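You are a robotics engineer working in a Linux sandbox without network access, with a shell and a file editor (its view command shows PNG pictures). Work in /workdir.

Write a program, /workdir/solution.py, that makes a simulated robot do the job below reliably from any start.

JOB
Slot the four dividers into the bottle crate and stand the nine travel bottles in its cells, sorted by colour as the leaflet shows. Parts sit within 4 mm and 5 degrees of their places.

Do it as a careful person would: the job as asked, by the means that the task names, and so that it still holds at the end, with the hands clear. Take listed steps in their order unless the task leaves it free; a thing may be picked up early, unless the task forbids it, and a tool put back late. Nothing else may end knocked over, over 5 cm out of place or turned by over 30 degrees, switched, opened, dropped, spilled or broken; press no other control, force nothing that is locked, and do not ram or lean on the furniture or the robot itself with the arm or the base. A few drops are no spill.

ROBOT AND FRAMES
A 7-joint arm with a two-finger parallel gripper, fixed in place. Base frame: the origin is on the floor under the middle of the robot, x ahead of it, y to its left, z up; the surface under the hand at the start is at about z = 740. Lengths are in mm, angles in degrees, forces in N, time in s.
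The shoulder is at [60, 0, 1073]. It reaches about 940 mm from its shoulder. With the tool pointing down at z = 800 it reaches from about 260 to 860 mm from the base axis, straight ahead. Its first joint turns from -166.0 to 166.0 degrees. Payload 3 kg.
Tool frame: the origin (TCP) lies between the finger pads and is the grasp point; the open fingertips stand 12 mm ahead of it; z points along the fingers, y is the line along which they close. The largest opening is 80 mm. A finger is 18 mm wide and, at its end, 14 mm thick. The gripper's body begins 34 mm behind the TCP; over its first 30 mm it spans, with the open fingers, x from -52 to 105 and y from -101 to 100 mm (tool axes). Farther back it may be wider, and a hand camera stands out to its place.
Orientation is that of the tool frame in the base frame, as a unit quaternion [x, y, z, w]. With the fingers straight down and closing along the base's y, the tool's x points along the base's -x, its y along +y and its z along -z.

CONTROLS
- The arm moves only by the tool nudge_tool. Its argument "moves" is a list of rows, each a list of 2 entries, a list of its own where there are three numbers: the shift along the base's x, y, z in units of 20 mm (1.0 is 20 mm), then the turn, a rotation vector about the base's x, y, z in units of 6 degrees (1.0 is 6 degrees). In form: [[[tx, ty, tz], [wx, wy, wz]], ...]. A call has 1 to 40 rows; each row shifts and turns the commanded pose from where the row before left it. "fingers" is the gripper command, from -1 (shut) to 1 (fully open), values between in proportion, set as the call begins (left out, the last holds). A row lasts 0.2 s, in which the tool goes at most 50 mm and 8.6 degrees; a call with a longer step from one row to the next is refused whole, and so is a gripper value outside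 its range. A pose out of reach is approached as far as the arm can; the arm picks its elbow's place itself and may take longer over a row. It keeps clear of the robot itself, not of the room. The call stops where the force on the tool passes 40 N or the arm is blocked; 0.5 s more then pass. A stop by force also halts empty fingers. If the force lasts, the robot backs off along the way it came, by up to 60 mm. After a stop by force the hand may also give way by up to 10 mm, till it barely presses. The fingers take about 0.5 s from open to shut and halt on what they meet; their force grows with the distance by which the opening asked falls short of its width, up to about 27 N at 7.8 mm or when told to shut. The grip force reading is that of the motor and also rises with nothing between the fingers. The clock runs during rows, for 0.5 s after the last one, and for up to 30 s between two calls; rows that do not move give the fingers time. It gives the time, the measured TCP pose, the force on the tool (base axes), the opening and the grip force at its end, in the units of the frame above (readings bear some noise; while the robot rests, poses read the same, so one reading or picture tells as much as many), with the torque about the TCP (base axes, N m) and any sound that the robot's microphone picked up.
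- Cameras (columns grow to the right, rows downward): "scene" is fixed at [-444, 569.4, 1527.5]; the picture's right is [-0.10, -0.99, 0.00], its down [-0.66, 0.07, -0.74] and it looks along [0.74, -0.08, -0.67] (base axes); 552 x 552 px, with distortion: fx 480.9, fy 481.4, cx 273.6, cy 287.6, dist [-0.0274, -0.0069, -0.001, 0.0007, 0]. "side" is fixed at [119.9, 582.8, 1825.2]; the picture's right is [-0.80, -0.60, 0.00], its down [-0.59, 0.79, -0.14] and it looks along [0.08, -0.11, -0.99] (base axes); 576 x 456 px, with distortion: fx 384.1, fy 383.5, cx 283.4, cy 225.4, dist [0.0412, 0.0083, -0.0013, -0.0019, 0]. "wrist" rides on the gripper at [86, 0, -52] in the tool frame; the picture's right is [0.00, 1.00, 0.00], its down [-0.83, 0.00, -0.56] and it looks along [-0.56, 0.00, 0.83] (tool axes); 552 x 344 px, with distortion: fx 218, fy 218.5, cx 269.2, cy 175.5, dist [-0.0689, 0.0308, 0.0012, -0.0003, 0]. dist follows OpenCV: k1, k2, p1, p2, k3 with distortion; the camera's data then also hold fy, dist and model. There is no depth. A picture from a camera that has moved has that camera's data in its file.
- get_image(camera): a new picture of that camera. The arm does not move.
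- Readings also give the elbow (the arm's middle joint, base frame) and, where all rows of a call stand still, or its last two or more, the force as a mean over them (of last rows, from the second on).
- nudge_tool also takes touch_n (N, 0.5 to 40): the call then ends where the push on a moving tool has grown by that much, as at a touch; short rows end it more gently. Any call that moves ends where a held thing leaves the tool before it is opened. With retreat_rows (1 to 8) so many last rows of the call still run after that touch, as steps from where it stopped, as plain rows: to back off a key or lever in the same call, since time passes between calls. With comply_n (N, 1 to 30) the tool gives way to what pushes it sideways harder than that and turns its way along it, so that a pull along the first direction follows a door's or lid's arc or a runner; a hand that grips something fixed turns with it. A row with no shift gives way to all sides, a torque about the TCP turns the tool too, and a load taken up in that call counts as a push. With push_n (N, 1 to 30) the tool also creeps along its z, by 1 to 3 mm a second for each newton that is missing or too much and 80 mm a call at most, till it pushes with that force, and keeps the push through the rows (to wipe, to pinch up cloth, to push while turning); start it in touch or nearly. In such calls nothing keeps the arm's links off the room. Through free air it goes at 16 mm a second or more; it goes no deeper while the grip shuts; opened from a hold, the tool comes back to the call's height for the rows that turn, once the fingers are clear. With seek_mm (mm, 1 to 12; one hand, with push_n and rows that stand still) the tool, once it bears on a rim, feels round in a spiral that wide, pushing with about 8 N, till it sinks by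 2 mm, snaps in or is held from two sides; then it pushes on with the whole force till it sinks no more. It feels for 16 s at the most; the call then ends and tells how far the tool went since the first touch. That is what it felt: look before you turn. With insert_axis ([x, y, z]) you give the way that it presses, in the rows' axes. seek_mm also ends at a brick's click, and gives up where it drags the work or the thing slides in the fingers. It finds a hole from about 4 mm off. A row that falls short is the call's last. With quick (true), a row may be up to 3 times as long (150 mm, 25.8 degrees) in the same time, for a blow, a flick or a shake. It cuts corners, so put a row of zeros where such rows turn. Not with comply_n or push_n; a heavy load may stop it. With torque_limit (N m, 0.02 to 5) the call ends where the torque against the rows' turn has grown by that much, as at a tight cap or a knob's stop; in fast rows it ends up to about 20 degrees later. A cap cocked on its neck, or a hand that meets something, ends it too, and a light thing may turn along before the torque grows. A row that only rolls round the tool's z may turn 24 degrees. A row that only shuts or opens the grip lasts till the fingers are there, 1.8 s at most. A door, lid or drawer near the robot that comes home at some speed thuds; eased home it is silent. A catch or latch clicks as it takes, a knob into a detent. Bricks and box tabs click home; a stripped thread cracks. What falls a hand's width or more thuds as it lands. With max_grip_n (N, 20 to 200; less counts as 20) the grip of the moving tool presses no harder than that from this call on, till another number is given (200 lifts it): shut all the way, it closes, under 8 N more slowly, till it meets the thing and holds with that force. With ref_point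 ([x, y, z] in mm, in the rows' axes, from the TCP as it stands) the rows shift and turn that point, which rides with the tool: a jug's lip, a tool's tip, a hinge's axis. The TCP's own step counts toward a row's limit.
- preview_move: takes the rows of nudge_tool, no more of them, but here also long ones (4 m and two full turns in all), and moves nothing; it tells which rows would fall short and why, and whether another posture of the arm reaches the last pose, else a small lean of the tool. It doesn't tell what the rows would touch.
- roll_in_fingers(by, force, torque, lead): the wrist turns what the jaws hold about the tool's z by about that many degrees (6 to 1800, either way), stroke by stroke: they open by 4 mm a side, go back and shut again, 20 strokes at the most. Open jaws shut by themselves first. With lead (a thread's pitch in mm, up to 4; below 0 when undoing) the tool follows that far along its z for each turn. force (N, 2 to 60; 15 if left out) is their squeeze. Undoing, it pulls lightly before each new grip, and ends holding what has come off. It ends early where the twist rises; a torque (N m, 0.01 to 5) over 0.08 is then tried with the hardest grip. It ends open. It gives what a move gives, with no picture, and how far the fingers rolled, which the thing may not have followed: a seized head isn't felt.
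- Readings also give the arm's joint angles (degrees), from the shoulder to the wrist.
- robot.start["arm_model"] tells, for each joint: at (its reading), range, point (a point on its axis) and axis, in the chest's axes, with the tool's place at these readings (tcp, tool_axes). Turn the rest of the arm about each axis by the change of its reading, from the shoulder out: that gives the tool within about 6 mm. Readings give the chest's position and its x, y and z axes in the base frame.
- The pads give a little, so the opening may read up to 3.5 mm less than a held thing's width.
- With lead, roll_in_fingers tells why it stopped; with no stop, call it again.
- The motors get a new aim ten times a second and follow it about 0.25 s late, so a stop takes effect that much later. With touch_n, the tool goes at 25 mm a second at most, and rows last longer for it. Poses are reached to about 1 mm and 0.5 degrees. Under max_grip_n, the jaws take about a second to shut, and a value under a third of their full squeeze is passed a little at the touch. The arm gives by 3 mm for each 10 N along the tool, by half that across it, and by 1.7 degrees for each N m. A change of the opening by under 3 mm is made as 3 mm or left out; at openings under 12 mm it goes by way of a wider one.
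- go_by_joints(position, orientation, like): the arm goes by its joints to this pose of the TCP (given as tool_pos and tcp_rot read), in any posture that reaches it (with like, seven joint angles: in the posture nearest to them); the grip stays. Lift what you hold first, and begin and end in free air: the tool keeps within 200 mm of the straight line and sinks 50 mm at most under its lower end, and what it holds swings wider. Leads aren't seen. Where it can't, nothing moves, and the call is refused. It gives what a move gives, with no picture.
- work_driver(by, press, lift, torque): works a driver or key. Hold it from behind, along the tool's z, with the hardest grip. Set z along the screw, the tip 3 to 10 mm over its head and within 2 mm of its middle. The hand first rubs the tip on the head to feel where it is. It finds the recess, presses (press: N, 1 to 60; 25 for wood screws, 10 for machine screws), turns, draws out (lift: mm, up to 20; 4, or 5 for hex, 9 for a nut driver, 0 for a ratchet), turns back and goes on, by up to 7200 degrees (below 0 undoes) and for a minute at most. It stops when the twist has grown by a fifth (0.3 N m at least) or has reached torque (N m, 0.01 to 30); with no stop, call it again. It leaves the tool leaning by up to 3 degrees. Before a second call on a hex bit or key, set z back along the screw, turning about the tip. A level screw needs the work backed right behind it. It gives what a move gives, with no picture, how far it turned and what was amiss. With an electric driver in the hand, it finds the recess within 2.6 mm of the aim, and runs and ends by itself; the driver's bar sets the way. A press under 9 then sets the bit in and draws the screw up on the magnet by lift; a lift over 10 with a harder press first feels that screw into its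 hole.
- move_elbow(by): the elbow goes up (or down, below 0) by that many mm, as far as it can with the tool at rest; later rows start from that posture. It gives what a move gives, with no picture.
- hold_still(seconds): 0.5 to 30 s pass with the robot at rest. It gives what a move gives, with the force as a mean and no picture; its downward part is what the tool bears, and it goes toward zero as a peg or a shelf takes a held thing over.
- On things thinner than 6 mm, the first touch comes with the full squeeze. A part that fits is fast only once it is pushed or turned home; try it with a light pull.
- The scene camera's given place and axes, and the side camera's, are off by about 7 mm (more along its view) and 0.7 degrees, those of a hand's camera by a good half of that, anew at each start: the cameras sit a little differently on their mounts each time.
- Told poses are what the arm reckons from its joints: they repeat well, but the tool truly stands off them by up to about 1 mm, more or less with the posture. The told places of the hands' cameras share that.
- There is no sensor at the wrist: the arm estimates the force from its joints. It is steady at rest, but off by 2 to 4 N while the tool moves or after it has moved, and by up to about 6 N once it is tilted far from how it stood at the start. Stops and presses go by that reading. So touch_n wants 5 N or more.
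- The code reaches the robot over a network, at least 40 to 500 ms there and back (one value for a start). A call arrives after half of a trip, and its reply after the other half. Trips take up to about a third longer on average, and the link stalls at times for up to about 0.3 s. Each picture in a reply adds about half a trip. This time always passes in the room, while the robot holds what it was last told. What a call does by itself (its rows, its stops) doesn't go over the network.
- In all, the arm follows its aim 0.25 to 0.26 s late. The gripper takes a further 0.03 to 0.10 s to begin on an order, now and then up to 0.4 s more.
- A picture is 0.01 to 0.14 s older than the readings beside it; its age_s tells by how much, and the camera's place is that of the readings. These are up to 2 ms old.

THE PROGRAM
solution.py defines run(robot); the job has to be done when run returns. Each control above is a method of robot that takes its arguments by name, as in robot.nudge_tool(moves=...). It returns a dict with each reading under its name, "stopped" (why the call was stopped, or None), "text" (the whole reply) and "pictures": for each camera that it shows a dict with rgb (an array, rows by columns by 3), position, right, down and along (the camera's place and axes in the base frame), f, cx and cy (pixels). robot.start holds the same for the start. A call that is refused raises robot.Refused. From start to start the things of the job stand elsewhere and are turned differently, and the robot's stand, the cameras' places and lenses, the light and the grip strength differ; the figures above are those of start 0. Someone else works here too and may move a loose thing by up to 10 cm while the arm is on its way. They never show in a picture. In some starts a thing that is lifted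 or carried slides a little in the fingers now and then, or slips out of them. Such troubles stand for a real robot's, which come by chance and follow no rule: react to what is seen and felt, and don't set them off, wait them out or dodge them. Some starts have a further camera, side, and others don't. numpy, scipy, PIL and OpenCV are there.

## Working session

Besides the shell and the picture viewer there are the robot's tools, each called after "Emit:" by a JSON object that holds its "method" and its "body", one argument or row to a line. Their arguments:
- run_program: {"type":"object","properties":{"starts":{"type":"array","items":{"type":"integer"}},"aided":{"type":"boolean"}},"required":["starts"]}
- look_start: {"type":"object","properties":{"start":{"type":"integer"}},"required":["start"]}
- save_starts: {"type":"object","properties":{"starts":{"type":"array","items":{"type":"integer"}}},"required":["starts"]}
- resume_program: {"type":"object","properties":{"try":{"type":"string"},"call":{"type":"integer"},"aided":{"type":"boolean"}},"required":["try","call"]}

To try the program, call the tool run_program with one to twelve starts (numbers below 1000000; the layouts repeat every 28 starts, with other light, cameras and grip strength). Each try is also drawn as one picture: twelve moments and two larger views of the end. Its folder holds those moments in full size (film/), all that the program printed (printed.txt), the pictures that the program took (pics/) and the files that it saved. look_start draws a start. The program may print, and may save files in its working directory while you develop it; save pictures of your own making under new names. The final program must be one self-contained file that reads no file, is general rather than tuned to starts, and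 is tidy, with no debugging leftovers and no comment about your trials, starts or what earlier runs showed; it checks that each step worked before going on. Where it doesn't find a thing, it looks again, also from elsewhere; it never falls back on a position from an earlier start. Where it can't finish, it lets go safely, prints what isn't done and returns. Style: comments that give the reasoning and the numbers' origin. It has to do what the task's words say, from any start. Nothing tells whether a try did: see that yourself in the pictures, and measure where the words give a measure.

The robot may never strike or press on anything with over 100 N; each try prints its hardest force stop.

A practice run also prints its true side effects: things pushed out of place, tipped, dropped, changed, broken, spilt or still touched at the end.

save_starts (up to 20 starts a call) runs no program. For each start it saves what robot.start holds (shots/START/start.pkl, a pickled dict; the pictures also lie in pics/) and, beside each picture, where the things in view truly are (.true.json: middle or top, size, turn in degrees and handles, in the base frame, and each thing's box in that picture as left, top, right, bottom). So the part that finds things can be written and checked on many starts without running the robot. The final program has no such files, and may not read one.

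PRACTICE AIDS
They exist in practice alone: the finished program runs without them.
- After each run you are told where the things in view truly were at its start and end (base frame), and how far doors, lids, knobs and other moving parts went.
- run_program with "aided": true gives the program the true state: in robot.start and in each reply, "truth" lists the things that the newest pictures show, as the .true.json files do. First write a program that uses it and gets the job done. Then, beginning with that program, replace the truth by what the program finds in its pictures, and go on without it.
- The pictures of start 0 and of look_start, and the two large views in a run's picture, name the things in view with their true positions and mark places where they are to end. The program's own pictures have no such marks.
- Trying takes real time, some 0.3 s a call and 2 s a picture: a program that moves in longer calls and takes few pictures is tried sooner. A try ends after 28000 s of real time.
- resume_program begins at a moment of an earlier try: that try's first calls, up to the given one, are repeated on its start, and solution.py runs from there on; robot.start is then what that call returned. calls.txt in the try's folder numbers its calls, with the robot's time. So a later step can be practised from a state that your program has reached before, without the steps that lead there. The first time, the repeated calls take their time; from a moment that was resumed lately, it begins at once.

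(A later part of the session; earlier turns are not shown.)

```bash
cd /workdir && python3 build.py dev && cat src/60_plan.py
```

```text
2438 lines
# ---------------------------------------------------------------------------- planning a move

CARRY = 320.0        # the TCP's height over the table on the way: a held bottle then clears standing ones by 50 mm
FAR = 760.0          # how far from the shoulder the wrist can be at that height
BACK_OFF = 60.0      # the fingers come and go along their own axis for this far
STEEPEST = 52.0      # a tool that leans more brings the arm's wrist down to the table
TUMBLE = 180.0       # a bottle that slips and topples over comes to lie within this distance, as a rule
RELEASE = 6.0        # by this much the fingers open wider than a part to let it go
DEPTH = 22.0         # a part reaches this far past the TCP: 12 mm short of the housing, and safe if it slides

# Costs only rank the choices: about 1 for each thing that makes a move a little less sure.
# The tool's pose in a part's frame as the fingers close (`frame`) and once they hold it (`held`).
Grip = namedtuple("Grip", "cost frame held width")
# The pose in which a part is let go, `drop` mm over where it comes to rest; `place` if that is one of PLACES.
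Goal = namedtuple("Goal", "cost frame drop place", defaults=(1.5, None))
Move = namedtuple("Move", "cost part grip opening goal")


@functools.lru_cache(maxsize=None)
def divider_grips(kind):
    """Grips on the upper edge, best where the camera just sees the near end, 79 mm from the TCP.

    The others serve where a divider stands at the end of the arm's reach: off its middle, with
    the tool leaning along it or even a little across it.
    """
    divider, grips = Divider(np.eye(4), kind), []
    alongs, leans = (0, 25, -25, 45, -45, 65, -65), (0, 10, -10, 20, -20)
    for side, along, lean, depth in lattice((0, 180), alongs, leans, (DEPTH, 10)):
        x = max(0.0, divider.half - 79) + along
        spot = turn(Z, side) @ shift(x=-x, z=-depth)
        held = spot @ turn(Y, 180 + lean)
        if abs(x) < divider.half - 15 and Hand(held, 20).distance(divider.skin).min() > 5:
            cost = abs(along) / 15 + abs(lean) / 5 + (DEPTH - depth) / 4
            grips += [Grip(cost + abs(skew), spot @ turn(X, skew) @ turn(Y, 180 + lean), held, Divider.THICKNESS)
                      for skew in (0, 3, -3, 6, -6, 9, -9, 12, -12, 15, -15)]
    return grips


@functools.lru_cache(maxsize=None)
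def edge_grips(kind):
    """Grips across the 70 mm of a divider that lies too flat for a finger to get behind it.

    They end with the fingertips 2 mm over the lower of its edges; the rest of the way is felt.
    """
    half, grips = Divider.LENGTHS[kind] / 2, []
    alongs, skews, leans = np.linspace(-1, 1, 9), range(-15, 16, 5), (0, 8, -8, 16, -16)
    for side, roll, along, skew, lean in lattice((90, -90), (0, 180), alongs, skews, leans):
        spot = shift(along * (half - 9), 0, -Divider.HEIGHT / 2) @ turn(X, side + skew) @ turn(Y, lean) @ turn(Z, roll)
        frame = spot @ shift(z=Divider.HEIGHT / 2 * abs(np.sin(np.radians(skew))) - 15.5)
        grips.append(Grip(2 * abs(along) + abs(skew) / 8 + abs(lean) / 8, frame, frame, Divider.HEIGHT))
    return grips


@functools.lru_cache(maxsize=None)
def bottle_grips():
    """Grips across either side, from over the cap to square on, in which the housing clears the bottle.

    No finger fits between two bottles in the crate, but one does in the gap that four of them leave at
    their corners. So there are grips across the corners too, which friction keeps from turning.
    """
    bottle, grips = Bottle(np.eye(4), None), []
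    leans = (0, 15, -15, 30, -30, 45, -45, 60, -60, 75, -75, 90, -90, 110, -110, 130, -130)
    square = lattice((0, 90, 180, 270), leans, (12, DEPTH, 32, 45, 66, 95, 110), (0, 5, 9))
    # The cells' diagonal runs at 33.5 degrees to their long side.
    diagonal = lattice(np.add.outer((90, 270), both(33.5)).ravel(), (0, 8, -8, 16, -16), (12, DEPTH), [0])
    for roll, lean, depth, back in np.vstack([square, diagonal]):
        frame = shift(z=Bottle.HALF - depth) @ turn(Z, roll) @ turn(Y, 180 + lean) @ shift(z=-back)
        width = np.ptp(bottle.parts[0].corners @ frame[:3, 1])
        # The pads should lie well on the bottle, best on its flat sides, and its weight should not twist it in them.
        lever = abs(np.sin(np.radians(lean)) * (Bottle.HALF - depth))
        cost = (depth < DEPTH) + (back / 6) ** 2 + lever / 50 + (roll % 180 > 0) / 4 + 1.5 * (roll % 90 > 0)
        if Hand(frame, width + 8).distance(bottle.skin).min() > 3:
            grips.append(Grip(cost, frame, frame, width))
    return grips


def grips_for(part):
    """All grips on a part. A fallen bottle may also be taken askew: it turns square in the closing fingers."""
    if isinstance(part, Divider):
        return divider_grips(part.kind) + ([] if part.stands else edge_grips(part.kind))
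    if part.stands:
        return bottle_grips()
    square = [grip for grip in bottle_grips() if np.abs(grip.frame[:2, 1]).max() > 0.99]
    return [grip._replace(cost=grip.cost + abs(twist) / 12, frame=turn(Z, twist) @ grip.frame)
            for twist in (0, 6, -6, 12, -12, 24, -24) for grip in square]


def presses_for(part):
    """Grips of no width: the shut fingers press on top of a part, to drag it; best near its middle."""
    skin, spine, presses = part.skin, apply(part.frame, part.SPINE), []
    for spot in spine:
        top = skin[np.linalg.norm((skin - spot)[:, :2], axis=1) < 16, 2].max()
        for yaw, lean in lattice(heading(spine[1] - spine[0]) + np.arange(0, 360, 30), (0, 20, -20)):
            frame = inverse(part.frame) @ pointing_down((*spot[:2], top), yaw, lean) @ shift(z=-15)
            presses.append(Grip(np.linalg.norm(spot - spine[0]) / 30, frame, frame, 0.0))
    return presses


def tool_lean(frame):
    return 180 - tilt_of(frame)


def poses_along(path):
    """Poses close together on straight lines through the given ones."""
    yield path[0]
    for start, end in zip(path, path[1:]):
        distance, angle = gap_between(start, end)
        count = int(max(distance / 20, angle / 10)) + 1
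        yield from (stepped(start, step_between(start, end) * (index + 1) / count) for index in range(count))


class Room:
    """What the hand, the arm and a held part have to keep clear of.

    A plan leaves margins that a `tight` room gives away when it is checked after a closer look.
    """

    AMPLE = 25.0

    def __init__(self, model, table, things, tight=False):
        self.model, self.table, self.things = model, table, things
        self.margin, self.slack = (0.5, model.SLACK) if tight else (2.5, 0.0)
        self.skins = [thing.skin for thing in things]
        self.boxes = np.array([(skin.min(0) - self.AMPLE, skin.max(0) + self.AMPLE) for skin in self.skins])
        self.is_ground = np.array([thing.GROUND for thing in things] + [True])

    def gaps(self, body):
        """The body's distance from each thing, up to AMPLE, and last from the table."""
        points = body.skin
        low, high = points.min(0), points.max(0)
        gaps = np.r_[np.full(len(self.things), self.AMPLE), low[2] - self.table.height]
        for index in np.flatnonzero(np.all((self.boxes[:, 0] < high) & (self.boxes[:, 1] > low), axis=1)):
            skin, (start, end) = self.skins[index], self.boxes[index]
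            own = points[np.all((points > start) & (points < end), axis=1)]
            other = skin[np.all((skin > low - self.AMPLE) & (skin < high + self.AMPLE), axis=1)]
            gaps[index] = min(self.things[index].distance(own).min(initial=self.AMPLE),
                              body.distance(other).min(initial=self.AMPLE))
        return gaps

    def clears(self, body, path, least):
        """Whether the body keeps the given distances all along a path."""
        return all(np.all(self.gaps(body.at(frame)) >= least) for frame in poses_along(path))

    def over(self, frame):
        """The pose raised to carrying height. A level tool is turned down, or its housing would reach the leaflet."""
        if tool_lean(frame) > STEEPEST + self.model.SLACK:
            frame = stepped(frame, np.r_[0, 0, 0, (tool_lean(frame) - 35) * unit(np.cross(Z, frame[:3, 2]))])
        return self.model.drawn_in(frame, self.table.height + CARRY, FAR)

    def beside(self, frame):
        """A pose at carrying height from which the camera sees the sides of what the fingers point at."""
        poses = (self.over(frame @ shift(y=side)) for side in (80, -80))
        return next((aside for aside in poses if self.reaches([aside])), self.over(frame))

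    def empty_way(self, tool):
        """The way out from a grip with open fingers; the way in is the same."""
        clear = tool @ shift(z=-BACK_OFF)
        return [tool, clear, self.over(clear)]

    def laden_way(self, tool):
        """The way up with a part, straight up for more than a divider's height; the way down is the same."""
        return [tool, shift(z=90) @ tool, self.over(tool)]

    def reaches(self, way):
        """Whether the arm can come down the way with room for its links."""
        joints = None
        for frame in reversed(way):
            joints = self.model.solve(frame, joints, self.slack)
            if joints is None:
                return False
            balls = self.model.links(joints)
            gaps = [thing.distance(balls).min() for thing in self.things] + [balls[:, 2].min() - self.table.height]
            if min(gaps) < self.model.LINK_RADIUS - self.slack:
                return False
        return True

    def passes(self, way, opening):
        """Whether the empty hand can come down the way."""
        return self.reaches(way) and self.clears(Hand(way[0], opening), way, self.margin)

    def admits(self, part, tool, opening, extra=0.0):
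        """Whether the tool can take the part, or leave it, in these poses; with no opening, press on it."""
        least = np.where(self.is_ground, min(2.0, self.margin), self.margin + extra)
        hand = Hand(tool, opening)
        ways = [self.empty_way(tool), self.laden_way(tool)]
        if np.any(self.gaps(hand) < least) or not all(map(self.reaches, ways)):
            return False
        carried = [frame @ inverse(tool) @ part.frame for frame in ways[1]]
        return all(self.clears(hand, way, least) for way in ways) and (not opening or self.frees(part, carried, least))

    def frees(self, part, path, least):
        """A part may touch things where it rests; it only must not come closer to them along the path."""
        return self.clears(part, path, np.minimum(least, self.gaps(part) - 1.5))

    def can_leave(self, part, grip, goal):
        """Whether a part that is held in this way can be left at the goal."""
        tool, there = goal.frame @ grip.held, part.at(goal.frame)
        if grip.width:
            free = goal.place and isinstance(part, Divider) or self.gaps(there).min() > -2     # the shapes lack slots
        else:
            free = self.clears(Hand(tool, 0), [part.frame @ grip.frame, tool], self.margin)
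        opening = grip.width and grip.width + RELEASE
        return free and tool_lean(tool) < STEEPEST + self.slack and self.admits(there, tool, opening)

    def allows(self, move):
        return (self.admits(move.part, move.part.frame @ move.grip.frame, move.opening)
                and self.can_leave(move.part, move.grip, move.goal))

    def shortcut(self, part, grip, start, end):
        """A low way with a held part between two tool poses, so that it would not fall far; None if there is none."""
        for height in (45, 90):
            ends = [self.model.solve(shift(z=height) @ tool, slack=self.slack) for tool in (start, end)]
            if all(joints is not None for joints in ends):
                way = self.model.arc(*ends)
                if (self.clears(Hand(start, grip.width), way, 12) and self.reaches(way)
                        and self.clears(part, [frame @ inverse(grip.held) for frame in way], 12)):
                    return way
        return None

    def free_spots(self, near, berth=TUMBLE, count=12):
        """Spots on the bare table with room round them, as (cost, x, y, azimuth).

        The best are in easy reach, near the given point and by `berth` inside the table's edge.
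        """
        spots = lattice(*(np.arange(low, high, 20.0) for low, high in zip(self.table.low, self.table.high)))
        room = inset = self.table.inset(spots)
        for thing, skin in zip(self.things, self.skins):
            outline = cv2.convexHull(skin[:, :2].astype(np.float32))
            # A board is no hindrance to the hand, and a fallen divider will need room for all of it.
            extra = 20 if isinstance(thing, Board) else -70 if isinstance(thing, Divider) and not thing.stands else 0
            gap = np.array([-cv2.pointPolygonTest(outline, tuple(spot), True) for spot in spots])
            room = np.minimum(room, np.where(gap > 35, gap + extra, gap))
        out = spots - self.model.shoulder[:2]
        costs = np.abs(np.linalg.norm(out, axis=1) - 550) / 120 + np.linalg.norm(spots - near[:2], axis=1) / 200
        costs = np.where(room > 45, costs - np.minimum(room, 120) / 30 - np.minimum(inset, berth) / 70, np.inf)
        chosen = []
        while len(chosen) < count and np.isfinite(costs.min()):
            best = costs.argmin()
            chosen.append((costs[best], *spots[best], heading(out[best])))
            costs[np.linalg.norm(spots - spots[best], axis=1) < 55] = np.inf
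        return chosen

    def standing_goals(self, part, spots):
        height = self.table.height + part.STANDING + 1.5
        return [Goal(cost, upright(x, y, height, azimuth + yaw))
                for cost, x, y, azimuth in spots for yaw in range(0, 360, 45)]

    def lying_goals(self, spots):
        """Poses on a side or an edge, best with the cap toward the robot, where a leaning tool can take it."""
        goals = []
        for (cost, x, y, azimuth), yaw, roll in itertools.product(spots, range(-120, 121, 30), range(0, 360, 90)):
            height = self.table.height + (Bottle.THICKNESS if roll % 180 else Bottle.WIDTH) / 2 + 1.5
            frame = upright(x, y, height, azimuth + yaw) @ turn(Y, -90) @ turn(Z, roll)
            ends = apply(frame, lattice([0], [0], both(Bottle.HALF)))
            if self.table.inset(ends).min() > 25 and self.gaps(Bottle(frame, None))[:-1].min() > 6:
                goals.append(Goal(cost + abs(yaw) / 90, frame))
        return goals

    def cap_goals(self):
        """Poses for a divider flat on the cap of a standing bottle, best one with room round it."""
        goals, high = [], [thing for thing in self.things if not thing.GROUND]
        for bottle in (thing for thing in high if isinstance(thing, Bottle) and thing.stands):
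            room = min(thing.distance(bottle.position) for thing in high if thing is not bottle)
            goals += [Goal(-min(room, 150) / 40, Divider.flat_on(bottle.position + (Bottle.HALF + 1.5) * Z, yaw, side))
                      for yaw, side in lattice(range(0, 360, 30), both(1))]
        return goals

    def room_round(self, part):
        """How far the nearest high thing is from a part's middle, seen from above; 120 mm do for the housing."""
        middle = part.skin.mean(0)
        return min(120, *(np.linalg.norm((skin - middle)[:, :2], axis=1).min()
                          for skin, low in zip(self.skins, self.is_ground) if not low))

    def dragging_goals(self, part):
        """Poses to which a part can slide in a straight line, best with room round them.

        Its ends may stand out over the table's edge, but no point that the fingers may press on.
        """
        goals, spine = [], apply(part.frame, part.SPINE)
        inset = min(20, self.table.inset(spine).min() - 2)
        for distance, direction in lattice((30, 50, 90, 140, 200, 270), range(0, 360, 10)):
            step = distance * turn(Z, direction)[:3, 0]
            moved, on_table = part.at(shift(*step) @ part.frame), self.table.inset(spine + step).min() > inset
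            if on_table and self.frees(part, [part.frame, moved.frame], self.margin):
                goals.append(Goal(distance / 100 - self.room_round(moved) / 20, moved.frame, 0.0))
        return goals

    def opening_for(self, part, grip):
        """At what cost and how wide the fingers can come down round the part. Wide and with room beside is best."""
        tool = part.frame @ grip.frame
        if not grip.width:
            return (0 if self.admits(part, tool, 0) else np.inf), 0.0
        span = 2 * np.abs(apply(inverse(tool), part.skin)[:, 1]).max() if isinstance(part, Bottle) else grip.width
        for cost, (spare, extra) in enumerate(((18, 4.5), (9, 0))):
            opening = min(span + spare, Hand.WIDEST)
            if self.admits(part, tool, opening, extra):
                return cost, opening
        return np.inf, None

    def plan(self, part, grips, goals, then=None, effort=3000):
        """The best move of the part to one of the goals; None if so many checks find none.

        `then`, if given, tells for a goal whether the job can go on from there.
        """
        steepest = 100 if isinstance(part, Divider) else STEEPEST     # a divider may lie high on a bottle's cap
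        grips = [grip for grip in grips if tool_lean(part.frame @ grip.frame) < steepest]
        if not grips or not goals:
            return None
        first = np.array([tool_lean(part.frame @ grip.frame) for grip in grips])
        last = np.degrees(np.arccos(np.clip(-np.array([grip.held[:3, 2] for grip in grips])
                                            @ np.array([goal.frame[2, :3] for goal in goals]).T, -1, 1)))
        costs = np.add.outer([grip.cost for grip in grips] + (first / 40) ** 2, [goal.cost for goal in goals])
        costs = np.where(last < STEEPEST, costs + (last / 40) ** 2, np.inf)
        openings = {}
        while effort > 0 and np.isfinite(costs.min()):
            i, j = np.unravel_index(costs.argmin(), costs.shape)
            if i not in openings:
                extra, openings[i] = self.opening_for(part, grips[i])
                costs[i] += extra
            elif not self.can_leave(part, grips[i], goals[j]):
                costs[i, j], effort = np.inf, effort - 1
            elif then and not then(goals[j]):
                costs[:, j], effort = np.inf, effort - 100
            else:
                return Move(costs[i, j], part, grips[i], openings[i], goals[j])
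        return None


class Planner:
    """Chooses the next move."""

    def __init__(self, model, world):
        self.model, self.world = model, world
        self.failures = []          # the part's position and the grip in each move that failed, to try another next
        self.parked = set()         # bottles that were stood on a free spot

    def room(self, *but, tight=False):
        return Room(self.model, self.world.table, self.world.things(*but), tight)

    def grips_on(self, part):
        failed = Counter(frame.tobytes() for position, frame in self.failures
                         if np.linalg.norm(position - part.position) < 20)
        return [grip._replace(cost=grip.cost + 4 * failed[grip.frame.tobytes()]) for grip in grips_for(part)]

    def place_goals(self, place):
        """A part may go in either way round. If the fingers cannot follow it all the way, it slides down the rest."""
        frame = self.world.crate.place(*place)
        return [Goal(drop / 8, shift(z=drop) @ frame @ turn(Z, yaw), drop, place)
                for drop in (0.5, 4, 8, 12, 16, 22, 28, 34, 39) for yaw in (0, 180)]

    def plan_aside(self, bottle, ignored=()):
        """Stand a bottle on a free spot or, if the tool cannot lean that far for it, lay it down better."""
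        room, grips = self.room(bottle, *ignored), self.grips_on(bottle)
        for berth in (TUMBLE, 0):
            spots = (self.room() if bottle.stands else self.room(bottle)).free_spots(bottle.position, berth)
            standing = room.standing_goals(bottle, spots)
            move = room.plan(bottle, grips, standing) or room.plan(
                bottle, grips, room.lying_goals(spots),
                then=lambda goal: room.plan(bottle.at(goal.frame), bottle_grips(), standing, effort=200))
            if move:
                return move
        return None

    def plan_onto_cap(self, divider, place, ignored=()):
        """Lay a fallen divider on a bottle's cap, where the hand has room to take it by its faces."""
        room, goals = self.room(divider, *ignored), self.place_goals(place)[:2]
        plain = [grip for grip in divider_grips(divider.kind) if grip.cost <= 3]
        return room.plan(divider, self.grips_on(divider), room.cap_goals(), effort=10000,
                         then=lambda goal: room.plan(divider.at(goal.frame), plain, goals))

    def plan_topple(self, divider):
        """Take a divider that leans upside down by its lower edge, and let it go aslant on a free spot to fall flat."""
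        room, flip = self.room(divider), Divider.FLIP
        grips = [grip._replace(frame=flip @ grip.frame, held=flip @ grip.held) for grip in divider_grips(divider.kind)]
        goals = [Goal(cost, upright(x, y, room.table.height + 3, azimuth + yaw) @ turn(X, 140))
                 for cost, x, y, azimuth in room.free_spots(divider.position) for yaw in range(0, 360, 45)]
        return room.plan(divider, grips, goals)

    def can_span(self, divider, *ignored):
        """Whether the hand can get at a fallen divider's edges."""
        room = self.room(divider, *ignored)
        tools = (divider.frame @ grip.frame for grip in edge_grips(divider.kind) if grip.cost < 3)
        return any(tool_lean(tool) < STEEPEST and room.admits(divider, tool, Hand.WIDEST) for tool in tools)

    def plan_room(self, divider, within):
        """Stand the bottle nearest to a fallen divider on a free spot: it is out of the way, and its cap is free."""
        gaps = {part: divider.distance(part.skin).min() for part in self.world.loose if isinstance(part, Bottle)}
        bottles = [part for part in sorted(gaps, key=gaps.get) if gaps[part] < within and part not in self.parked]
        return next(filter(None, map(self.plan_aside, bottles)), None)

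    def plan_drag(self, part, will_do):
        """Drag a fallen part to a pose of which `will_do`, given a copy of it there, approves.

        The fingers press only over the bare table: a board or the crate would go with them.
        """
        room = self.room(part)
        presses = [press for press in presses_for(part) if self.world.is_bare((part.frame @ press.frame)[:3, 3])]
        if not presses or abs(tilt_of(part.frame) - 90) > 50:
            return None
        return room.plan(part, presses, room.dragging_goals(part), then=lambda goal: will_do(part.at(goal.frame)))

    def detours(self, part, place):
        """Plans, some of them None, that bring a part within the hand's reach; the least disturbing come first."""
        loose, placed = ([bottle for bottle in group if isinstance(bottle, Bottle)]
                         for group in (self.world.loose, self.world.placed.values()))
        if isinstance(part, Bottle):
            yield self.plan_past(part, place, loose)
            yield self.plan_drag(part, lambda moved: self.plan_aside(moved, [part]))
            yield placed and self.plan_past(part, place, loose + placed)
        else:
            yield tilt_of(part.frame) > 120 and self.plan_topple(part)
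            yield self.can_span(part) and self.plan_room(part, np.inf)
            yield self.plan_past(part, place, loose)
            yield self.plan_drag(part, lambda moved: self.can_span(moved, part))
            yield self.plan_room(part, 110)
            room_round = self.room(part).room_round
            yield self.plan_drag(part, lambda moved: room_round(moved) > room_round(part) + 5)

    def plan_toward(self, part, place, ignored=()):
        """A move that takes the part to the place, or else is a step on the way there."""
        move = None
        if place[0] == part.kind and (part.stands or isinstance(part, Divider)):
            move = self.room(part, *ignored).plan(part, self.grips_on(part), self.place_goals(place))
        if move or part in self.parked:
            return move
        move = self.plan_aside(part, ignored) if isinstance(part, Bottle) else self.plan_onto_cap(part, place, ignored)
        return move and move._replace(cost=move.cost + 100)

    def plan_past(self, part, place, movable):
        """A move that takes away one of the movable bottles that are in the part's way."""
        movable = [bottle for bottle in movable if bottle is not part]
        move = movable and self.plan_toward(part, place, movable)
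        for bottle in movable if move else ():
            if not self.room(part, *(other for other in movable if other is not bottle)).allows(move):
                aside = self.plan_aside(bottle)
                if aside:
                    return aside
        return None

    def choose(self, place):
        """The next move toward filling the place; None if there is none."""
        world = self.world
        bottles = [part for part in world.loose if isinstance(part, Bottle)]
        wanted = [part for part in world.loose if part.kind == place[0]]
        standing, fallen = ([part for part in wanted if part.stands == stands] for stands in (True, False))
        # The housing reaches 101 mm to the sides, so a bottle that lies as near to the crate, or stands
        # amiss in it, is best fetched before the crate fills.
        urgent = [bottle for bottle in bottles if not bottle.stands and world.crate.distance(bottle.skin).min() < 110]
        urgent += [bottle for bottle in bottles if bottle.stands and world.in_crate(bottle)]
        # Else a fallen part is easier to get at once the others are gone, but on the crate it is in their way.
        urgent += [part for part in fallen if isinstance(part, Divider) and world.crate.distance(part.skin).min() < 5]
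        for parts in (urgent, standing, fallen):
            moves = list(filter(None, (self.plan_toward(part, place) for part in parts)))
            if moves:
                # Parts at the ends of the reach allow few grips, so they go first, while the crate has room for any.
                return min(moves, key=lambda move: move.cost - self.model.strain(move.part.position) / 40)
            for moves in itertools.zip_longest(*(self.detours(part, place) for part in parts)):
                if any(moves):
                    return next(filter(None, moves))
        return None

    def goal_for_held(self, place):
        """Where the held part can go, as it now lies in the fingers: the place, if any, or else a free spot."""
        part, room = self.world.held, self.room(tight=True)
        goals = self.place_goals(place) if place and place[0] == part.kind else []
        spots = room.free_spots(part.position)
        goals += room.standing_goals(part, spots) + (room.lying_goals(spots) if isinstance(part, Bottle) else [])
        return next((goal for goal in goals if room.can_leave(part, self.world.grip, goal)), None)
```

Emit:
{"method": "run_program", "body": {
  "starts": [511,512],
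  "aided": true
}}

```text
start 511: the program ran to its end; ended at 1636 s after 853 calls; force stops 0; side effects: none; picture: runs/034_start511/film.png
truly, at the start (base frame, mm): long divider middle [590.0, 450.0, 783.0], turned -97.0 degrees; short divider middle [464.0, 466.0, 783.0], turned -97.0 degrees; long divider middle [523.0, 418.0, 783.0], turned -97.0 degrees; short divider middle [398.0, 434.0, 783.0], turned -97.0 degrees; pink travel bottle middle [488.0, -224.0, 814.0], turned -68.0 degrees; pink travel bottle middle [403.0, -129.0, 814.0], turned 34.0 degrees; pink travel bottle middle [653.0, -525.0, 755.0], turned 77.0 degrees; teal travel bottle middle [578.0, 16.0, 755.0], turned -5.0 degrees; teal travel bottle middle [474.0, -324.0, 814.0], turned -61.0 degrees; teal travel bottle middle [383.0, -254.0, 814.0], turned 164.0 degrees; orange travel bottle middle [375.0, -326.0, 814.0], turned -59.0 degrees; orange travel bottle middle [567.0, -220.0, 814.0], turned -99.0 degrees; orange travel bottle middle [508.0, -98.0, 814.0], turned 110.0 degrees; bottle crate middle [475.0, 70.0, 767.0], turned -90.0 degrees; parts board middle [493.0, 442.0, 751.0], turned -97.0 degrees
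truly, at the end (base frame, mm): long divider middle [454.0, 71.0, 784.0], turned 90.0 degrees; short divider middle [474.0, 101.0, 784.0], turned -180.0 degrees; long divider middle [495.0, 71.0, 784.0], turned 90.0 degrees; short divider middle [474.0, 40.0, 784.0], turned -180.0 degrees; pink travel bottle middle [435.0, 132.0, 815.0], turned -88.0 degrees; pink travel bottle middle [515.0, 132.0, 815.0], turned -91.0 degrees; pink travel bottle middle [475.0, 132.0, 815.0], turned -89.0 degrees; teal travel bottle middle [516.0, 70.0, 815.0], turned 92.0 degrees; teal travel bottle middle [435.0, 71.0, 815.0], turned 90.0 degrees; teal travel bottle middle [475.0, 71.0, 815.0], turned -91.0 degrees; orange travel bottle middle [435.0, 10.0, 815.0], turned 90.0 degrees; orange travel bottle middle [515.0, 9.0, 815.0], turned 90.0 degrees; orange travel bottle middle [476.0, 9.0, 815.0], turned -89.0 degrees; bottle crate middle [475.0, 70.0, 767.0], turned -90.0 degrees; leaflet middle [844.0, 36.0, 873.0], turned -88.0 degrees; parts board middle [475.0, -220.0, 744.0], turned -90.0 degrees

start 512: the program ran to its end; ended at 1062 s after 657 calls; force stops 0; side effects: none; picture: runs/034_start512/film.png
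truly, at the start (base frame, mm): long divider middle [553.0, 597.0, 783.0], turned -79.0 degrees; short divider middle [429.0, 574.0, 783.0], turned -79.0 degrees; long divider middle [500.0, 546.0, 783.0], turned -79.0 degrees; short divider middle [375.0, 523.0, 783.0], turned -79.0 degrees; pink travel bottle middle [404.0, -88.0, 814.0], turned 144.0 degrees; pink travel bottle middle [314.0, 9.0, 814.0], turned -26.0 degrees; pink travel bottle middle [658.0, -153.0, 755.0], turned 88.0 degrees; teal travel bottle middle [492.0, 10.0, 814.0], turned -120.0 degrees; teal travel bottle middle [467.0, -171.0, 814.0], turned 128.0 degrees; teal travel bottle middle [343.0, -68.0, 814.0], turned -94.0 degrees; orange travel bottle middle [340.0, -156.0, 814.0], turned -94.0 degrees; orange travel bottle middle [654.0, -76.0, 755.0], turned -85.0 degrees; orange travel bottle middle [425.0, 34.0, 814.0], turned 171.0 degrees; bottle crate middle [425.0, 220.0, 767.0], turned -90.0 degrees; parts board middle [435.0, -71.0, 744.0], turned -92.0 degrees; leaflet middle [778.0, 243.0, 873.0], turned -98.0 degrees
truly, at the end (base frame, mm): long divider middle [445.0, 220.0, 784.0], turned -90.0 degrees; short divider middle [425.0, 190.0, 784.0], turned -180.0 degrees; long divider middle [405.0, 220.0, 784.0], turned -90.0 degrees; short divider middle [424.0, 251.0, 784.0], turned -180.0 degrees; pink travel bottle middle [466.0, 283.0, 815.0], turned 90.0 degrees; pink travel bottle middle [383.0, 281.0, 815.0], turned 91.0 degrees; pink travel bottle middle [426.0, 281.0, 815.0], turned -90.0 degrees; teal travel bottle middle [425.0, 221.0, 815.0], turned 89.0 degrees; teal travel bottle middle [464.0, 221.0, 815.0], turned 90.0 degrees; teal travel bottle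 middle [385.0, 220.0, 815.0], turned 88.0 degrees; orange travel bottle middle [467.0, 159.0, 815.0], turned 88.0 degrees; orange travel bottle middle [425.0, 159.0, 815.0], turned 89.0 degrees; orange travel bottle middle [385.0, 159.0, 815.0], turned 89.0 degrees; bottle crate middle [425.0, 220.0, 767.0], turned -90.0 degrees; leaflet middle [778.0, 243.0, 873.0], turned -98.0 degrees; parts board middle [435.0, -71.0, 744.0], turned -92.0 degrees
```

```bash
cd /workdir; python3 tmp/sm.py 034; head -40 runs/034_start512/trace.txt | cut -c1-200; sed -n 1,3p runs/033_start512/calls.txt; awk '{print $1,$2,$4}' runs/033_start512/calls.txt | sed -n 150,215p | tr '\n' ';'
```

```text
034_start511 <v20 p91t91> t~(t90) ! <v37 p91t91> t~(t90) ! <v54 p91t91> t~(t90) ! <v71 p91t91> t*(t90) 
     c193!! stopped in row 6: the held thing left the tool [] 
     c193[SLIP.] <v88 p91t91> t*(t90) 
     c237!! stopped in row 7: the held thing left the tool [] 
     c237[SLIP.] <v105 p91t90> t~(t90) ! <v122 p91t90> t_(t90) t_(t91) t*(t90) 
     c358[the teal bottle GONE.] <v149 p91t91> t*(t90) l1 l-1 s1 s-1 p1 p-1 p_(t90) p*(t93) p0 t1 t-1 t-1 t0x o1 o-1 slid(c804 0,15,r1,0) o0x END 662s | off 1.3 yaw 1.8
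034_start512 
     c113[the crate or its label was not found.] <v65 p91o90> l1 l-1 s1 s-1 p1 slid(c291 1,10,r1,0) p-1 p_(t91) p*(t90) 
     c361[a pink bottle GONE.] <v139 o90p91> p*(t90) p0 t1 slid(c461 -4,5,r1,-0) t-1xd4 t0x o1 o-1 o_(t89) o*(t89) o0x END 431s | off 2.0 yaw 1.5
   0    0 c0 survey from v0
  74  131 c113 PRINT Looking again: the crate or its label was not found.
  74  131 c113 survey from v50
  89  167 c144 surveyed to v65 {} [-40. -18.   4.  26.  48.] table 739.7 boards 2 True [('pink', 91), ('orange', 90)]
  89  167 c144 MOVE ('long', 1) long [551. 595. 818.] tilt 0 grip [-15.   0. -22.] w 3 open 21 lean 0/0 -> ('long', 1) [444. 219. 819.] tilt 0 d0
  92  178 c148    fit v65 0.77 d [ 1.4 -2.7  0.  -0.1 -0.  -0.1] long@[553.7 597.1 782.7] tilt0.1 err[ 0.  -0.7 -0.3] yaw-0.6 ttilt0
  92  178 c148    fit v65 0.77 d [-0.  0.  0. -0. -0.  0.] long@[553.7 597.1 782.8] tilt0.1 err[ 0.  -0.7 -0.2] yaw-0.6 ttilt0
  94  188 c151    fit v66 0.87 d [-0.9  0.6  0.1  0.5  0.   0.2] long@[552.9 596.1 782.9] tilt0.5 err[-0.9  0.3 -0.1] yaw-0.4 ttilt0
  94  188 c151    fit v66 0.93 d [-0.   0.1  0.  -0.   0.   0. ] long@[552.8 596.1 782.9] tilt0.5 err[-0.9  0.3 -0.1] yaw-0.4 ttilt0
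  95  193 c154    grip 2.6 [ 1.2  2.8 -1.2]
 100  200 c158    held v67 0.94/1 d [-0.2  0.7 -0.  -0.   0.   0. ] long@[ 443.6  219.  1046.4] tilt0.2 err[-1.   0.4 -0.6] yaw0.3 ttilt0
 100  200 c158    fit v67 1.00 d [-0.   0.3  0.  -0.  -0.  -0. ] crate@[424.7 219.4 766.7] tilt0.0 err[ 0.6 -0.3 -0.3] yaw0.0 ttilt0
 100  200 c158    fit v67 1.00 d [-0.1  0.3  0.  -0.  -0.  -0. ] crate@[424.7 219.4 766.7] tilt0.0 err[ 0.6 -0.3 -0.3] yaw-0.0 ttilt0
 106  210 c162    held v68 0.99/1 d [ 0.4 -0.2 -0.1 -0.   0.   0. ] long@[444.9 219.1 835.2] tilt0.3 err[-0.9  0.1 -0.7] yaw-0.2 ttilt0
 106  210 c162    fit v68 0.97 d [ 0.4 -0.1 -0.   0.   0.   0. ] crate@[424.6 219.  766.7] tilt0.0 err[ 1.  -0.4 -0.3] yaw0.0 ttilt0
 106  210 c162    fit v68 0.97 d [ 0.4 -0.1 -0.   0.   0.   0. ] crate@[424.6 219.  766.7] tilt0.0 err[ 1.  -0.4 -0.3] yaw0.0 ttilt0
 107  211 c164    held v69 0.97/1 d [ 0.3  0.3 -0.1 -0.  -0.  -0.1] long@[444.7 218.6 835. ] tilt0.2 err[-1.4  0.3  0. ] yaw0.0 ttilt0
 107  211 c164    fit v69 0.97 d [ 0.2 -0.2 -0.   0.   0.   0. ] crate@[424.4 218.8 766.7] tilt0.0 err[ 1.2 -0.6 -0.3] yaw0.0 ttilt0
 107  211 c164    fit v69 0.97 d [ 0.2 -0.2 -0.   0.   0.   0. ] crate@[424.4 218.8 766.7] tilt0.0 err[ 1.2 -0.6 -0.3] yaw0.0 ttilt0
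 109  214 c166    held v70 0.99/1 d [-0.4 -0.   0.   0.   0.   0. ] long@[444.4 218.6 783.9] tilt0.2 err[-1.4  0.6 -0.1] yaw0.0 ttilt0
 109  214 c166    fit v70 1.00 d [-0. -0.  0. -0. -0.  0.] crate@[424.4 218.8 766.7] tilt0.0 err[ 1.2 -0.6 -0.3] yaw0.1 ttilt0
 109  214 c166    fit v70 1.00 d [-0. -0.  0. -0. -0.  0.] crate@[424.4 218.8 766.7] tilt0.0 err[ 1.2 -0.6 -0.3] yaw0.1 ttilt0
 111  221 c172    fit v72 0.92 d [-0.8  0.3  1.7  0.2  0.2 -0.1] long@[444.3 218.5 785.4] tilt0.3 err[-1.5  0.7  1.4] yaw-0.1 ttilt0
 113  225 c175    fit v73 0.98 d [ 0.   0.4 -0.9 -0.  -0.1  0. ] long@[443.8 218.6 784.5] tilt0.2 err[-1.4  1.2  0.5] yaw-0.1 ttilt0
 113  225 c175    fit v72 0.98 d [-0.2  0.1  0.  -0.   0.  -0.1] crate@[424.5 219.  766.7] tilt0.0 err[ 1.  -0.5 -0.3] yaw-0.0 ttilt0
 113  225 c175    fit v72 0.98 d [-0.2  0.1  0.  -0.   0.  -0.1] crate@[424.5 219.  766.7] tilt0.0 err[ 1.  -0.5 -0.3] yaw-0.0 ttilt0
 113  225 c175 MOVE ('long', -1) long [500. 547. 818.] tilt 0 grip [-15.   0. -22.] w 3 open 21 lean 0/0 -> ('long', -1) [405. 219. 819.] tilt 0 d0
 115  231 c179    fit v74 0.75 d [-0.6 -0.   0.  -0.1 -0.   0.1] long@[500.  546.3 782.8] tilt0.1 err[ 0.3 -0.  -0.2] yaw-0.6 ttilt0
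 115  231 c179    fit v74 0.71 d [-0.  0.  0.  0. -0.  0.] long@[499.9 546.3 782.8] tilt0.1 err[ 0.3 -0.  -0.2] yaw-0.5 ttilt0
 117  243 c182    fit v75 0.81 d [-0.9  0.4  0.1  0.6  0.   0.1] long@[499.3 545.3 782.9] tilt0.6 err[-0.6  0.8 -0.1] yaw-0.4 ttilt0
 117  243 c182    fit v75 0.88 d [-0.1  0.1  0.  -0.   0.   0. ] long@[499.3 545.2 782.9] tilt0.6 err[-0.7  0.8 -0.1] yaw-0.4 ttilt0
 119  248 c185    grip 2.8 [ 1.7  1.4 -1.4]
 123  254 c189    held v76 0.97/1 d [-0.1  0.2 -0.2 -0.   0.   0.1] long@[ 404.   219.  1046.7] tilt0.3 err[-1.  -0.  -0.3] yaw-0.2 ttilt0
 123  254 c189    fit v76 1.00 d [-0.4  0.2  0.   0.   0.   0. ] crate@[424.7 219.4 766.7] tilt0.0 err[ 0.6 -0.3 -0.3] yaw-0.0 ttilt0
 123  254 c189    fit v76 1.00 d [-0.4  0.2  0.   0.   0.   0. ] crate@[424.7 219.4 766.7] tilt0.0 err[ 0.6 -0.3 -0.3] yaw-0.0 ttilt0
 129  264 c193    held v77 0.99/1 d [ 0.5 -0.1  0.   0.   0.  -0. ] long@[403.8 219.  834.6] tilt0.0 err[-1.   0.2 -0.4] yaw0.3 ttilt0
 129  264 c193    fit v77 0.99 d [0.4 0.3 0.  0.  0.  0. ] crate@[425.  219.  766.7] tilt0.0 err[ 1.   0.  -0.3] yaw0.0 ttilt0
 129  264 c193    fit v77 0.99 d [0.4 0.3 0.  0.  0.  0. ] crate@[425.  219.  766.7] tilt0.0 err[ 1.   0.  -0.3] yaw0.0 ttilt0
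 130  266 c195    held v78 0.99/1 d [-0.2  0.4  0.1 -0.  -0.  -0.1] long@[405.3 218.9 835.2] tilt0.1 err[-1.1  0.7  0.2] yaw0.3 ttilt0
 130  266 c195    fit v78 0.97 d [ 0.1 -0.5 -0.  -0.   0.   0. ] crate@[424.5 218.9 766.7] tilt0.0 err[ 1.1 -0.5 -0.3] yaw0.0 ttilt0
1 0.8 s nudge_tool
2 2.0 s nudge_tool
3 3.3 s go_by_joints
150 202.2 nudge_tool;151 202.2 get_image;152 203.2 nudge_tool;153 206.1 nudge_tool;154 207.5 nudge_tool;155 209.3 nudge_tool;156 212.2 nudge_tool;157 214.5 go_by_joints;158 214.6 get_image;159 216.3 nudge_tool;160 224.9 nudge_tool;161 225.9 nudge_tool;162 225.9 get_image;163 227.0 nudge_tool;164 227.1 get_image;165 228.4 nudge_tool;166 228.5 get_image;167 229.6 nudge_tool;168 229.7 get_image;169 232.3 nudge_tool;170 232.4 get_image;171 233.9 nudge_tool;172 235.5 nudge_tool;173 237.1 nudge_tool;174 237.2 get_image;175 239.4 nudge_tool;176 239.5 get_image;177 242.5 go_by_joints;178 243.5 nudge_tool;179 243.6 get_image;180 244.9 nudge_tool;181 247.5 go_by_joints;182 248.9 nudge_tool;183 249.0 get_image;184 250.1 nudge_tool;185 258.8 nudge_tool;186 258.9 get_image;187 259.8 nudge_tool;188 262.8 nudge_tool;189 264.2 nudge_tool;190 265.9 nudge_tool;191 268.5 nudge_tool;192 270.3 go_by_joints;193 270.4 get_image;194 271.3 nudge_tool;195 274.2 nudge_tool;196 276.4 nudge_tool;197 278.0 nudge_tool;198 280.1 go_by_joints;199 280.2 get_image;200 281.7 go_by_joints;201 281.8 get_image;202 283.4 go_by_joints;203 283.4 get_image;204 284.9 go_by_joints;205 284.9 get_image;206 286.4 go_by_joints;207 286.5 get_image;208 288.4 go_by_joints;209 288.5 get_image;210 289.9 go_by_joints;211 290.0 get_image;212 292.2 go_by_joints;213 292.3 get_image;214 293.8 go_by_joints;215 293.8 get_image;
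```

```bash
cd /workdir && cat tmp/mont.py; python3 - <<'EOF'
import cv2,numpy as np
ims=[cv2.imread('runs/033_start512/pics/%03d_wrist.png'%n) for n in (183,186,193,199)]
cv2.imwrite('tmp/a.png',np.vstack([np.hstack(ims[:2]),np.hstack(ims[2:])]))
EOF
sed -n 176,200p runs/033_start512/calls.txt | cut -c1-200; sed -n 1,8p runs/033_start512/printed.txt; ls runs/033_start512/film
```

```text
import sys,pickle,cv2,numpy as np
def mont(ims,cols,scale,out,labels=None):
    H=max(i.shape[0] for i in ims);W=max(i.shape[1] for i in ims)
    o=[]
    for k,i in enumerate(ims):
        b=np.zeros((H,W,3),np.uint8);b[:i.shape[0],:i.shape[1]]=i
        b=cv2.resize(b,None,fx=scale,fy=scale,interpolation=cv2.INTER_CUBIC if scale>1 else cv2.INTER_AREA)
        cv2.putText(b,str(labels[k] if labels else k),(4,20),0,.7,(0,255,255),2);o.append(b)
    while len(o)%cols:o.append(o[0]*0)
    cv2.imwrite(out,np.vstack([np.hstack(o[k:k+cols]) for k in range(0,len(o),cols)]))
if __name__=='__main__':
    log=pickle.load(open(sys.argv[1],'rb'))
    ids=list(map(int,sys.argv[2].split(',')))
    mont([list(log[i]['pictures'].values())[0]['rgb'][:,:,::-1] for i in ids],int(sys.argv[3]),float(sys.argv[4]),'tmp/a.png',ids)
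176 239.5 s get_image
177 242.5 s go_by_joints
178 243.5 s nudge_tool
179 243.6 s get_image
180 244.9 s nudge_tool
181 247.5 s go_by_joints
182 248.9 s nudge_tool
183 249.0 s get_image
184 250.1 s nudge_tool
185 258.8 s nudge_tool
186 258.9 s get_image
187 259.8 s nudge_tool
188 262.8 s nudge_tool
189 264.2 s nudge_tool
190 265.9 s nudge_tool
191 268.5 s nudge_tool
192 270.3 s go_by_joints
193 270.4 s get_image
194 271.3 s nudge_tool
195 274.2 s nudge_tool
196 276.4 s nudge_tool
197 278.0 s nudge_tool
198 280.1 s go_by_joints
199 280.2 s get_image
200 281.7 s go_by_joints
Looking again: the crate or its label was not found.
Looking again: the part slipped out of the fingers.
Looking again: no way was found to fetch a long part.
Looking again: no way was found to fetch a long part.
Looking again: no way was found to fetch a long part.
Looking again: no way was found to fetch a long part.
Not in place: long divider, short divider, short divider, pink bottle, pink bottle, pink bottle, teal bottle, teal bottle, teal bottle, orange bottle, orange bottle, orange bottle.
00_0s.png
01_25s.png
02_49s.png
03_87s.png
04_117s.png
05_152s.png
06_180s.png
07_226s.png
08_290s.png
09_386s.png
10_494s.png
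11_644s.png[ WARN:0@0.018] global loadsave.cpp:275 findDecoder imread_('runs/033_start512/pics/183_wrist.png'): can't open/read file: check file path/integrity
[ WARN:0@0.019] global loadsave.cpp:275 findDecoder imread_('runs/033_start512/pics/186_wrist.png'): can't open/read file: check file path/integrity
[ WARN:0@0.041] global loadsave.cpp:275 findDecoder imread_('runs/033_start512/pics/199_wrist.png'): can't open/read file: check file path/integrity
Traceback (most recent call last):
  File "<stdin>", line 3, in <module>
ValueError: all the input arrays must have same number of dimensions, but the array at index 0 has 3 dimension(s) and the array at index 1 has 1 dimension(s)
```

View /workdir/tmp/a.png

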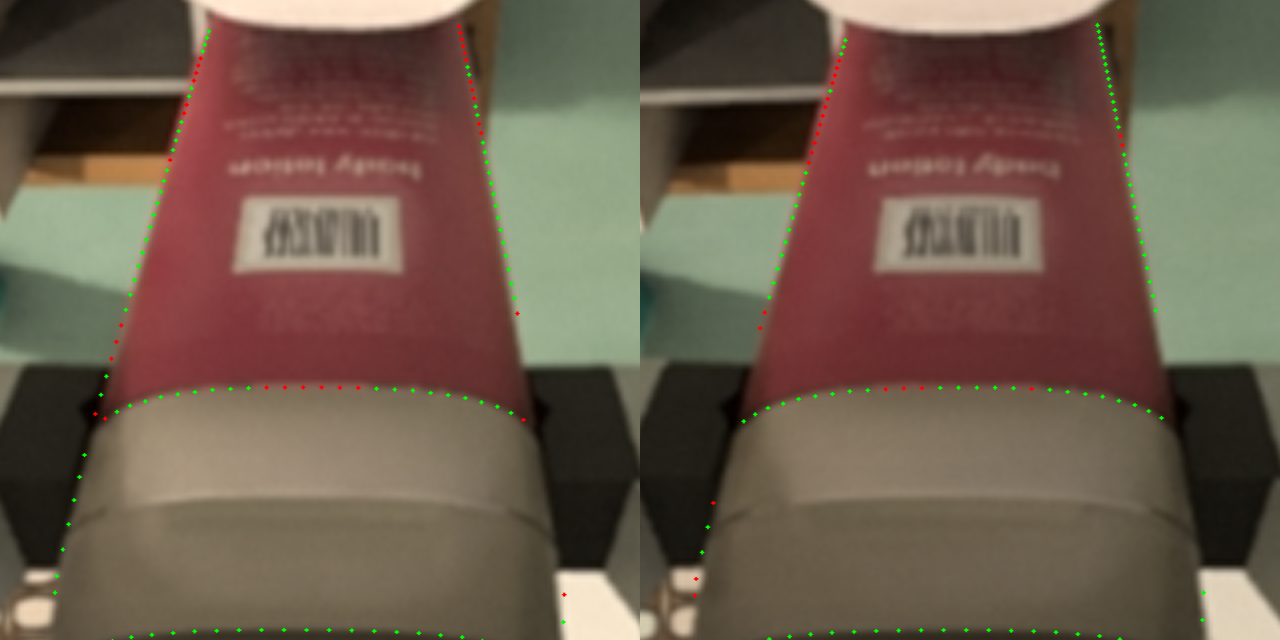

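Emit:
{"method": "resume_program", "body": {
  "try": "033_start512",
  "call": 197,
  "aided": true
}}

```text
start 512: the program ran to its end; ended at 779 s after 268 calls; force stops 0; side effects: none; picture: runs/035_start512/film.png
truly, at the start (base frame, mm): long divider middle [553.0, 597.0, 783.0], turned -79.0 degrees; short divider middle [429.0, 574.0, 783.0], turned -79.0 degrees; long divider middle [500.0, 546.0, 783.0], turned -79.0 degrees; short divider middle [375.0, 523.0, 783.0], turned -79.0 degrees; pink travel bottle middle [404.0, -88.0, 814.0], turned 144.0 degrees; pink travel bottle middle [314.0, 9.0, 814.0], turned -26.0 degrees; pink travel bottle middle [658.0, -153.0, 755.0], turned 88.0 degrees; teal travel bottle middle [492.0, 10.0, 814.0], turned -120.0 degrees; teal travel bottle middle [467.0, -171.0, 814.0], turned 128.0 degrees; teal travel bottle middle [343.0, -68.0, 814.0], turned -94.0 degrees; orange travel bottle middle [340.0, -156.0, 814.0], turned -94.0 degrees; orange travel bottle middle [654.0, -76.0, 755.0], turned -85.0 degrees; orange travel bottle middle [425.0, 34.0, 814.0], turned 171.0 degrees; bottle crate middle [425.0, 220.0, 767.0], turned -90.0 degrees; parts board middle [435.0, -71.0, 744.0], turned -92.0 degrees; leaflet middle [778.0, 243.0, 873.0], turned -98.0 degrees
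truly, at the end (base frame, mm): long divider middle [445.0, 220.0, 784.0], turned -90.0 degrees; short divider middle [429.0, 574.0, 783.0], turned -79.0 degrees; long divider middle [422.0, 213.0, 798.0], turned -86.0 degrees; short divider middle [375.0, 523.0, 783.0], turned -79.0 degrees; pink travel bottle middle [404.0, -88.0, 814.0], turned 144.0 degrees; pink travel bottle middle [579.0, 181.0, 806.0], turned 65.0 degrees; pink travel bottle middle [658.0, -153.0, 755.0], turned 88.0 degrees; teal travel bottle middle [601.0, 20.0, 806.0], turned -132.0 degrees; teal travel bottle middle [467.0, -171.0, 814.0], turned 128.0 degrees; teal travel bottle middle [343.0, -68.0, 814.0], turned -94.0 degrees; orange travel bottle middle [340.0, -156.0, 814.0], turned -94.0 degrees; orange travel bottle middle [654.0, -76.0, 755.0], turned -85.0 degrees; orange travel bottle middle [580.0, 101.0, 806.0], turned -169.0 degrees; parts board middle [464.0, 560.0, 751.0], turned -79.0 degrees; bottle crate middle [425.0, 220.0, 767.0], turned -90.0 degrees
```

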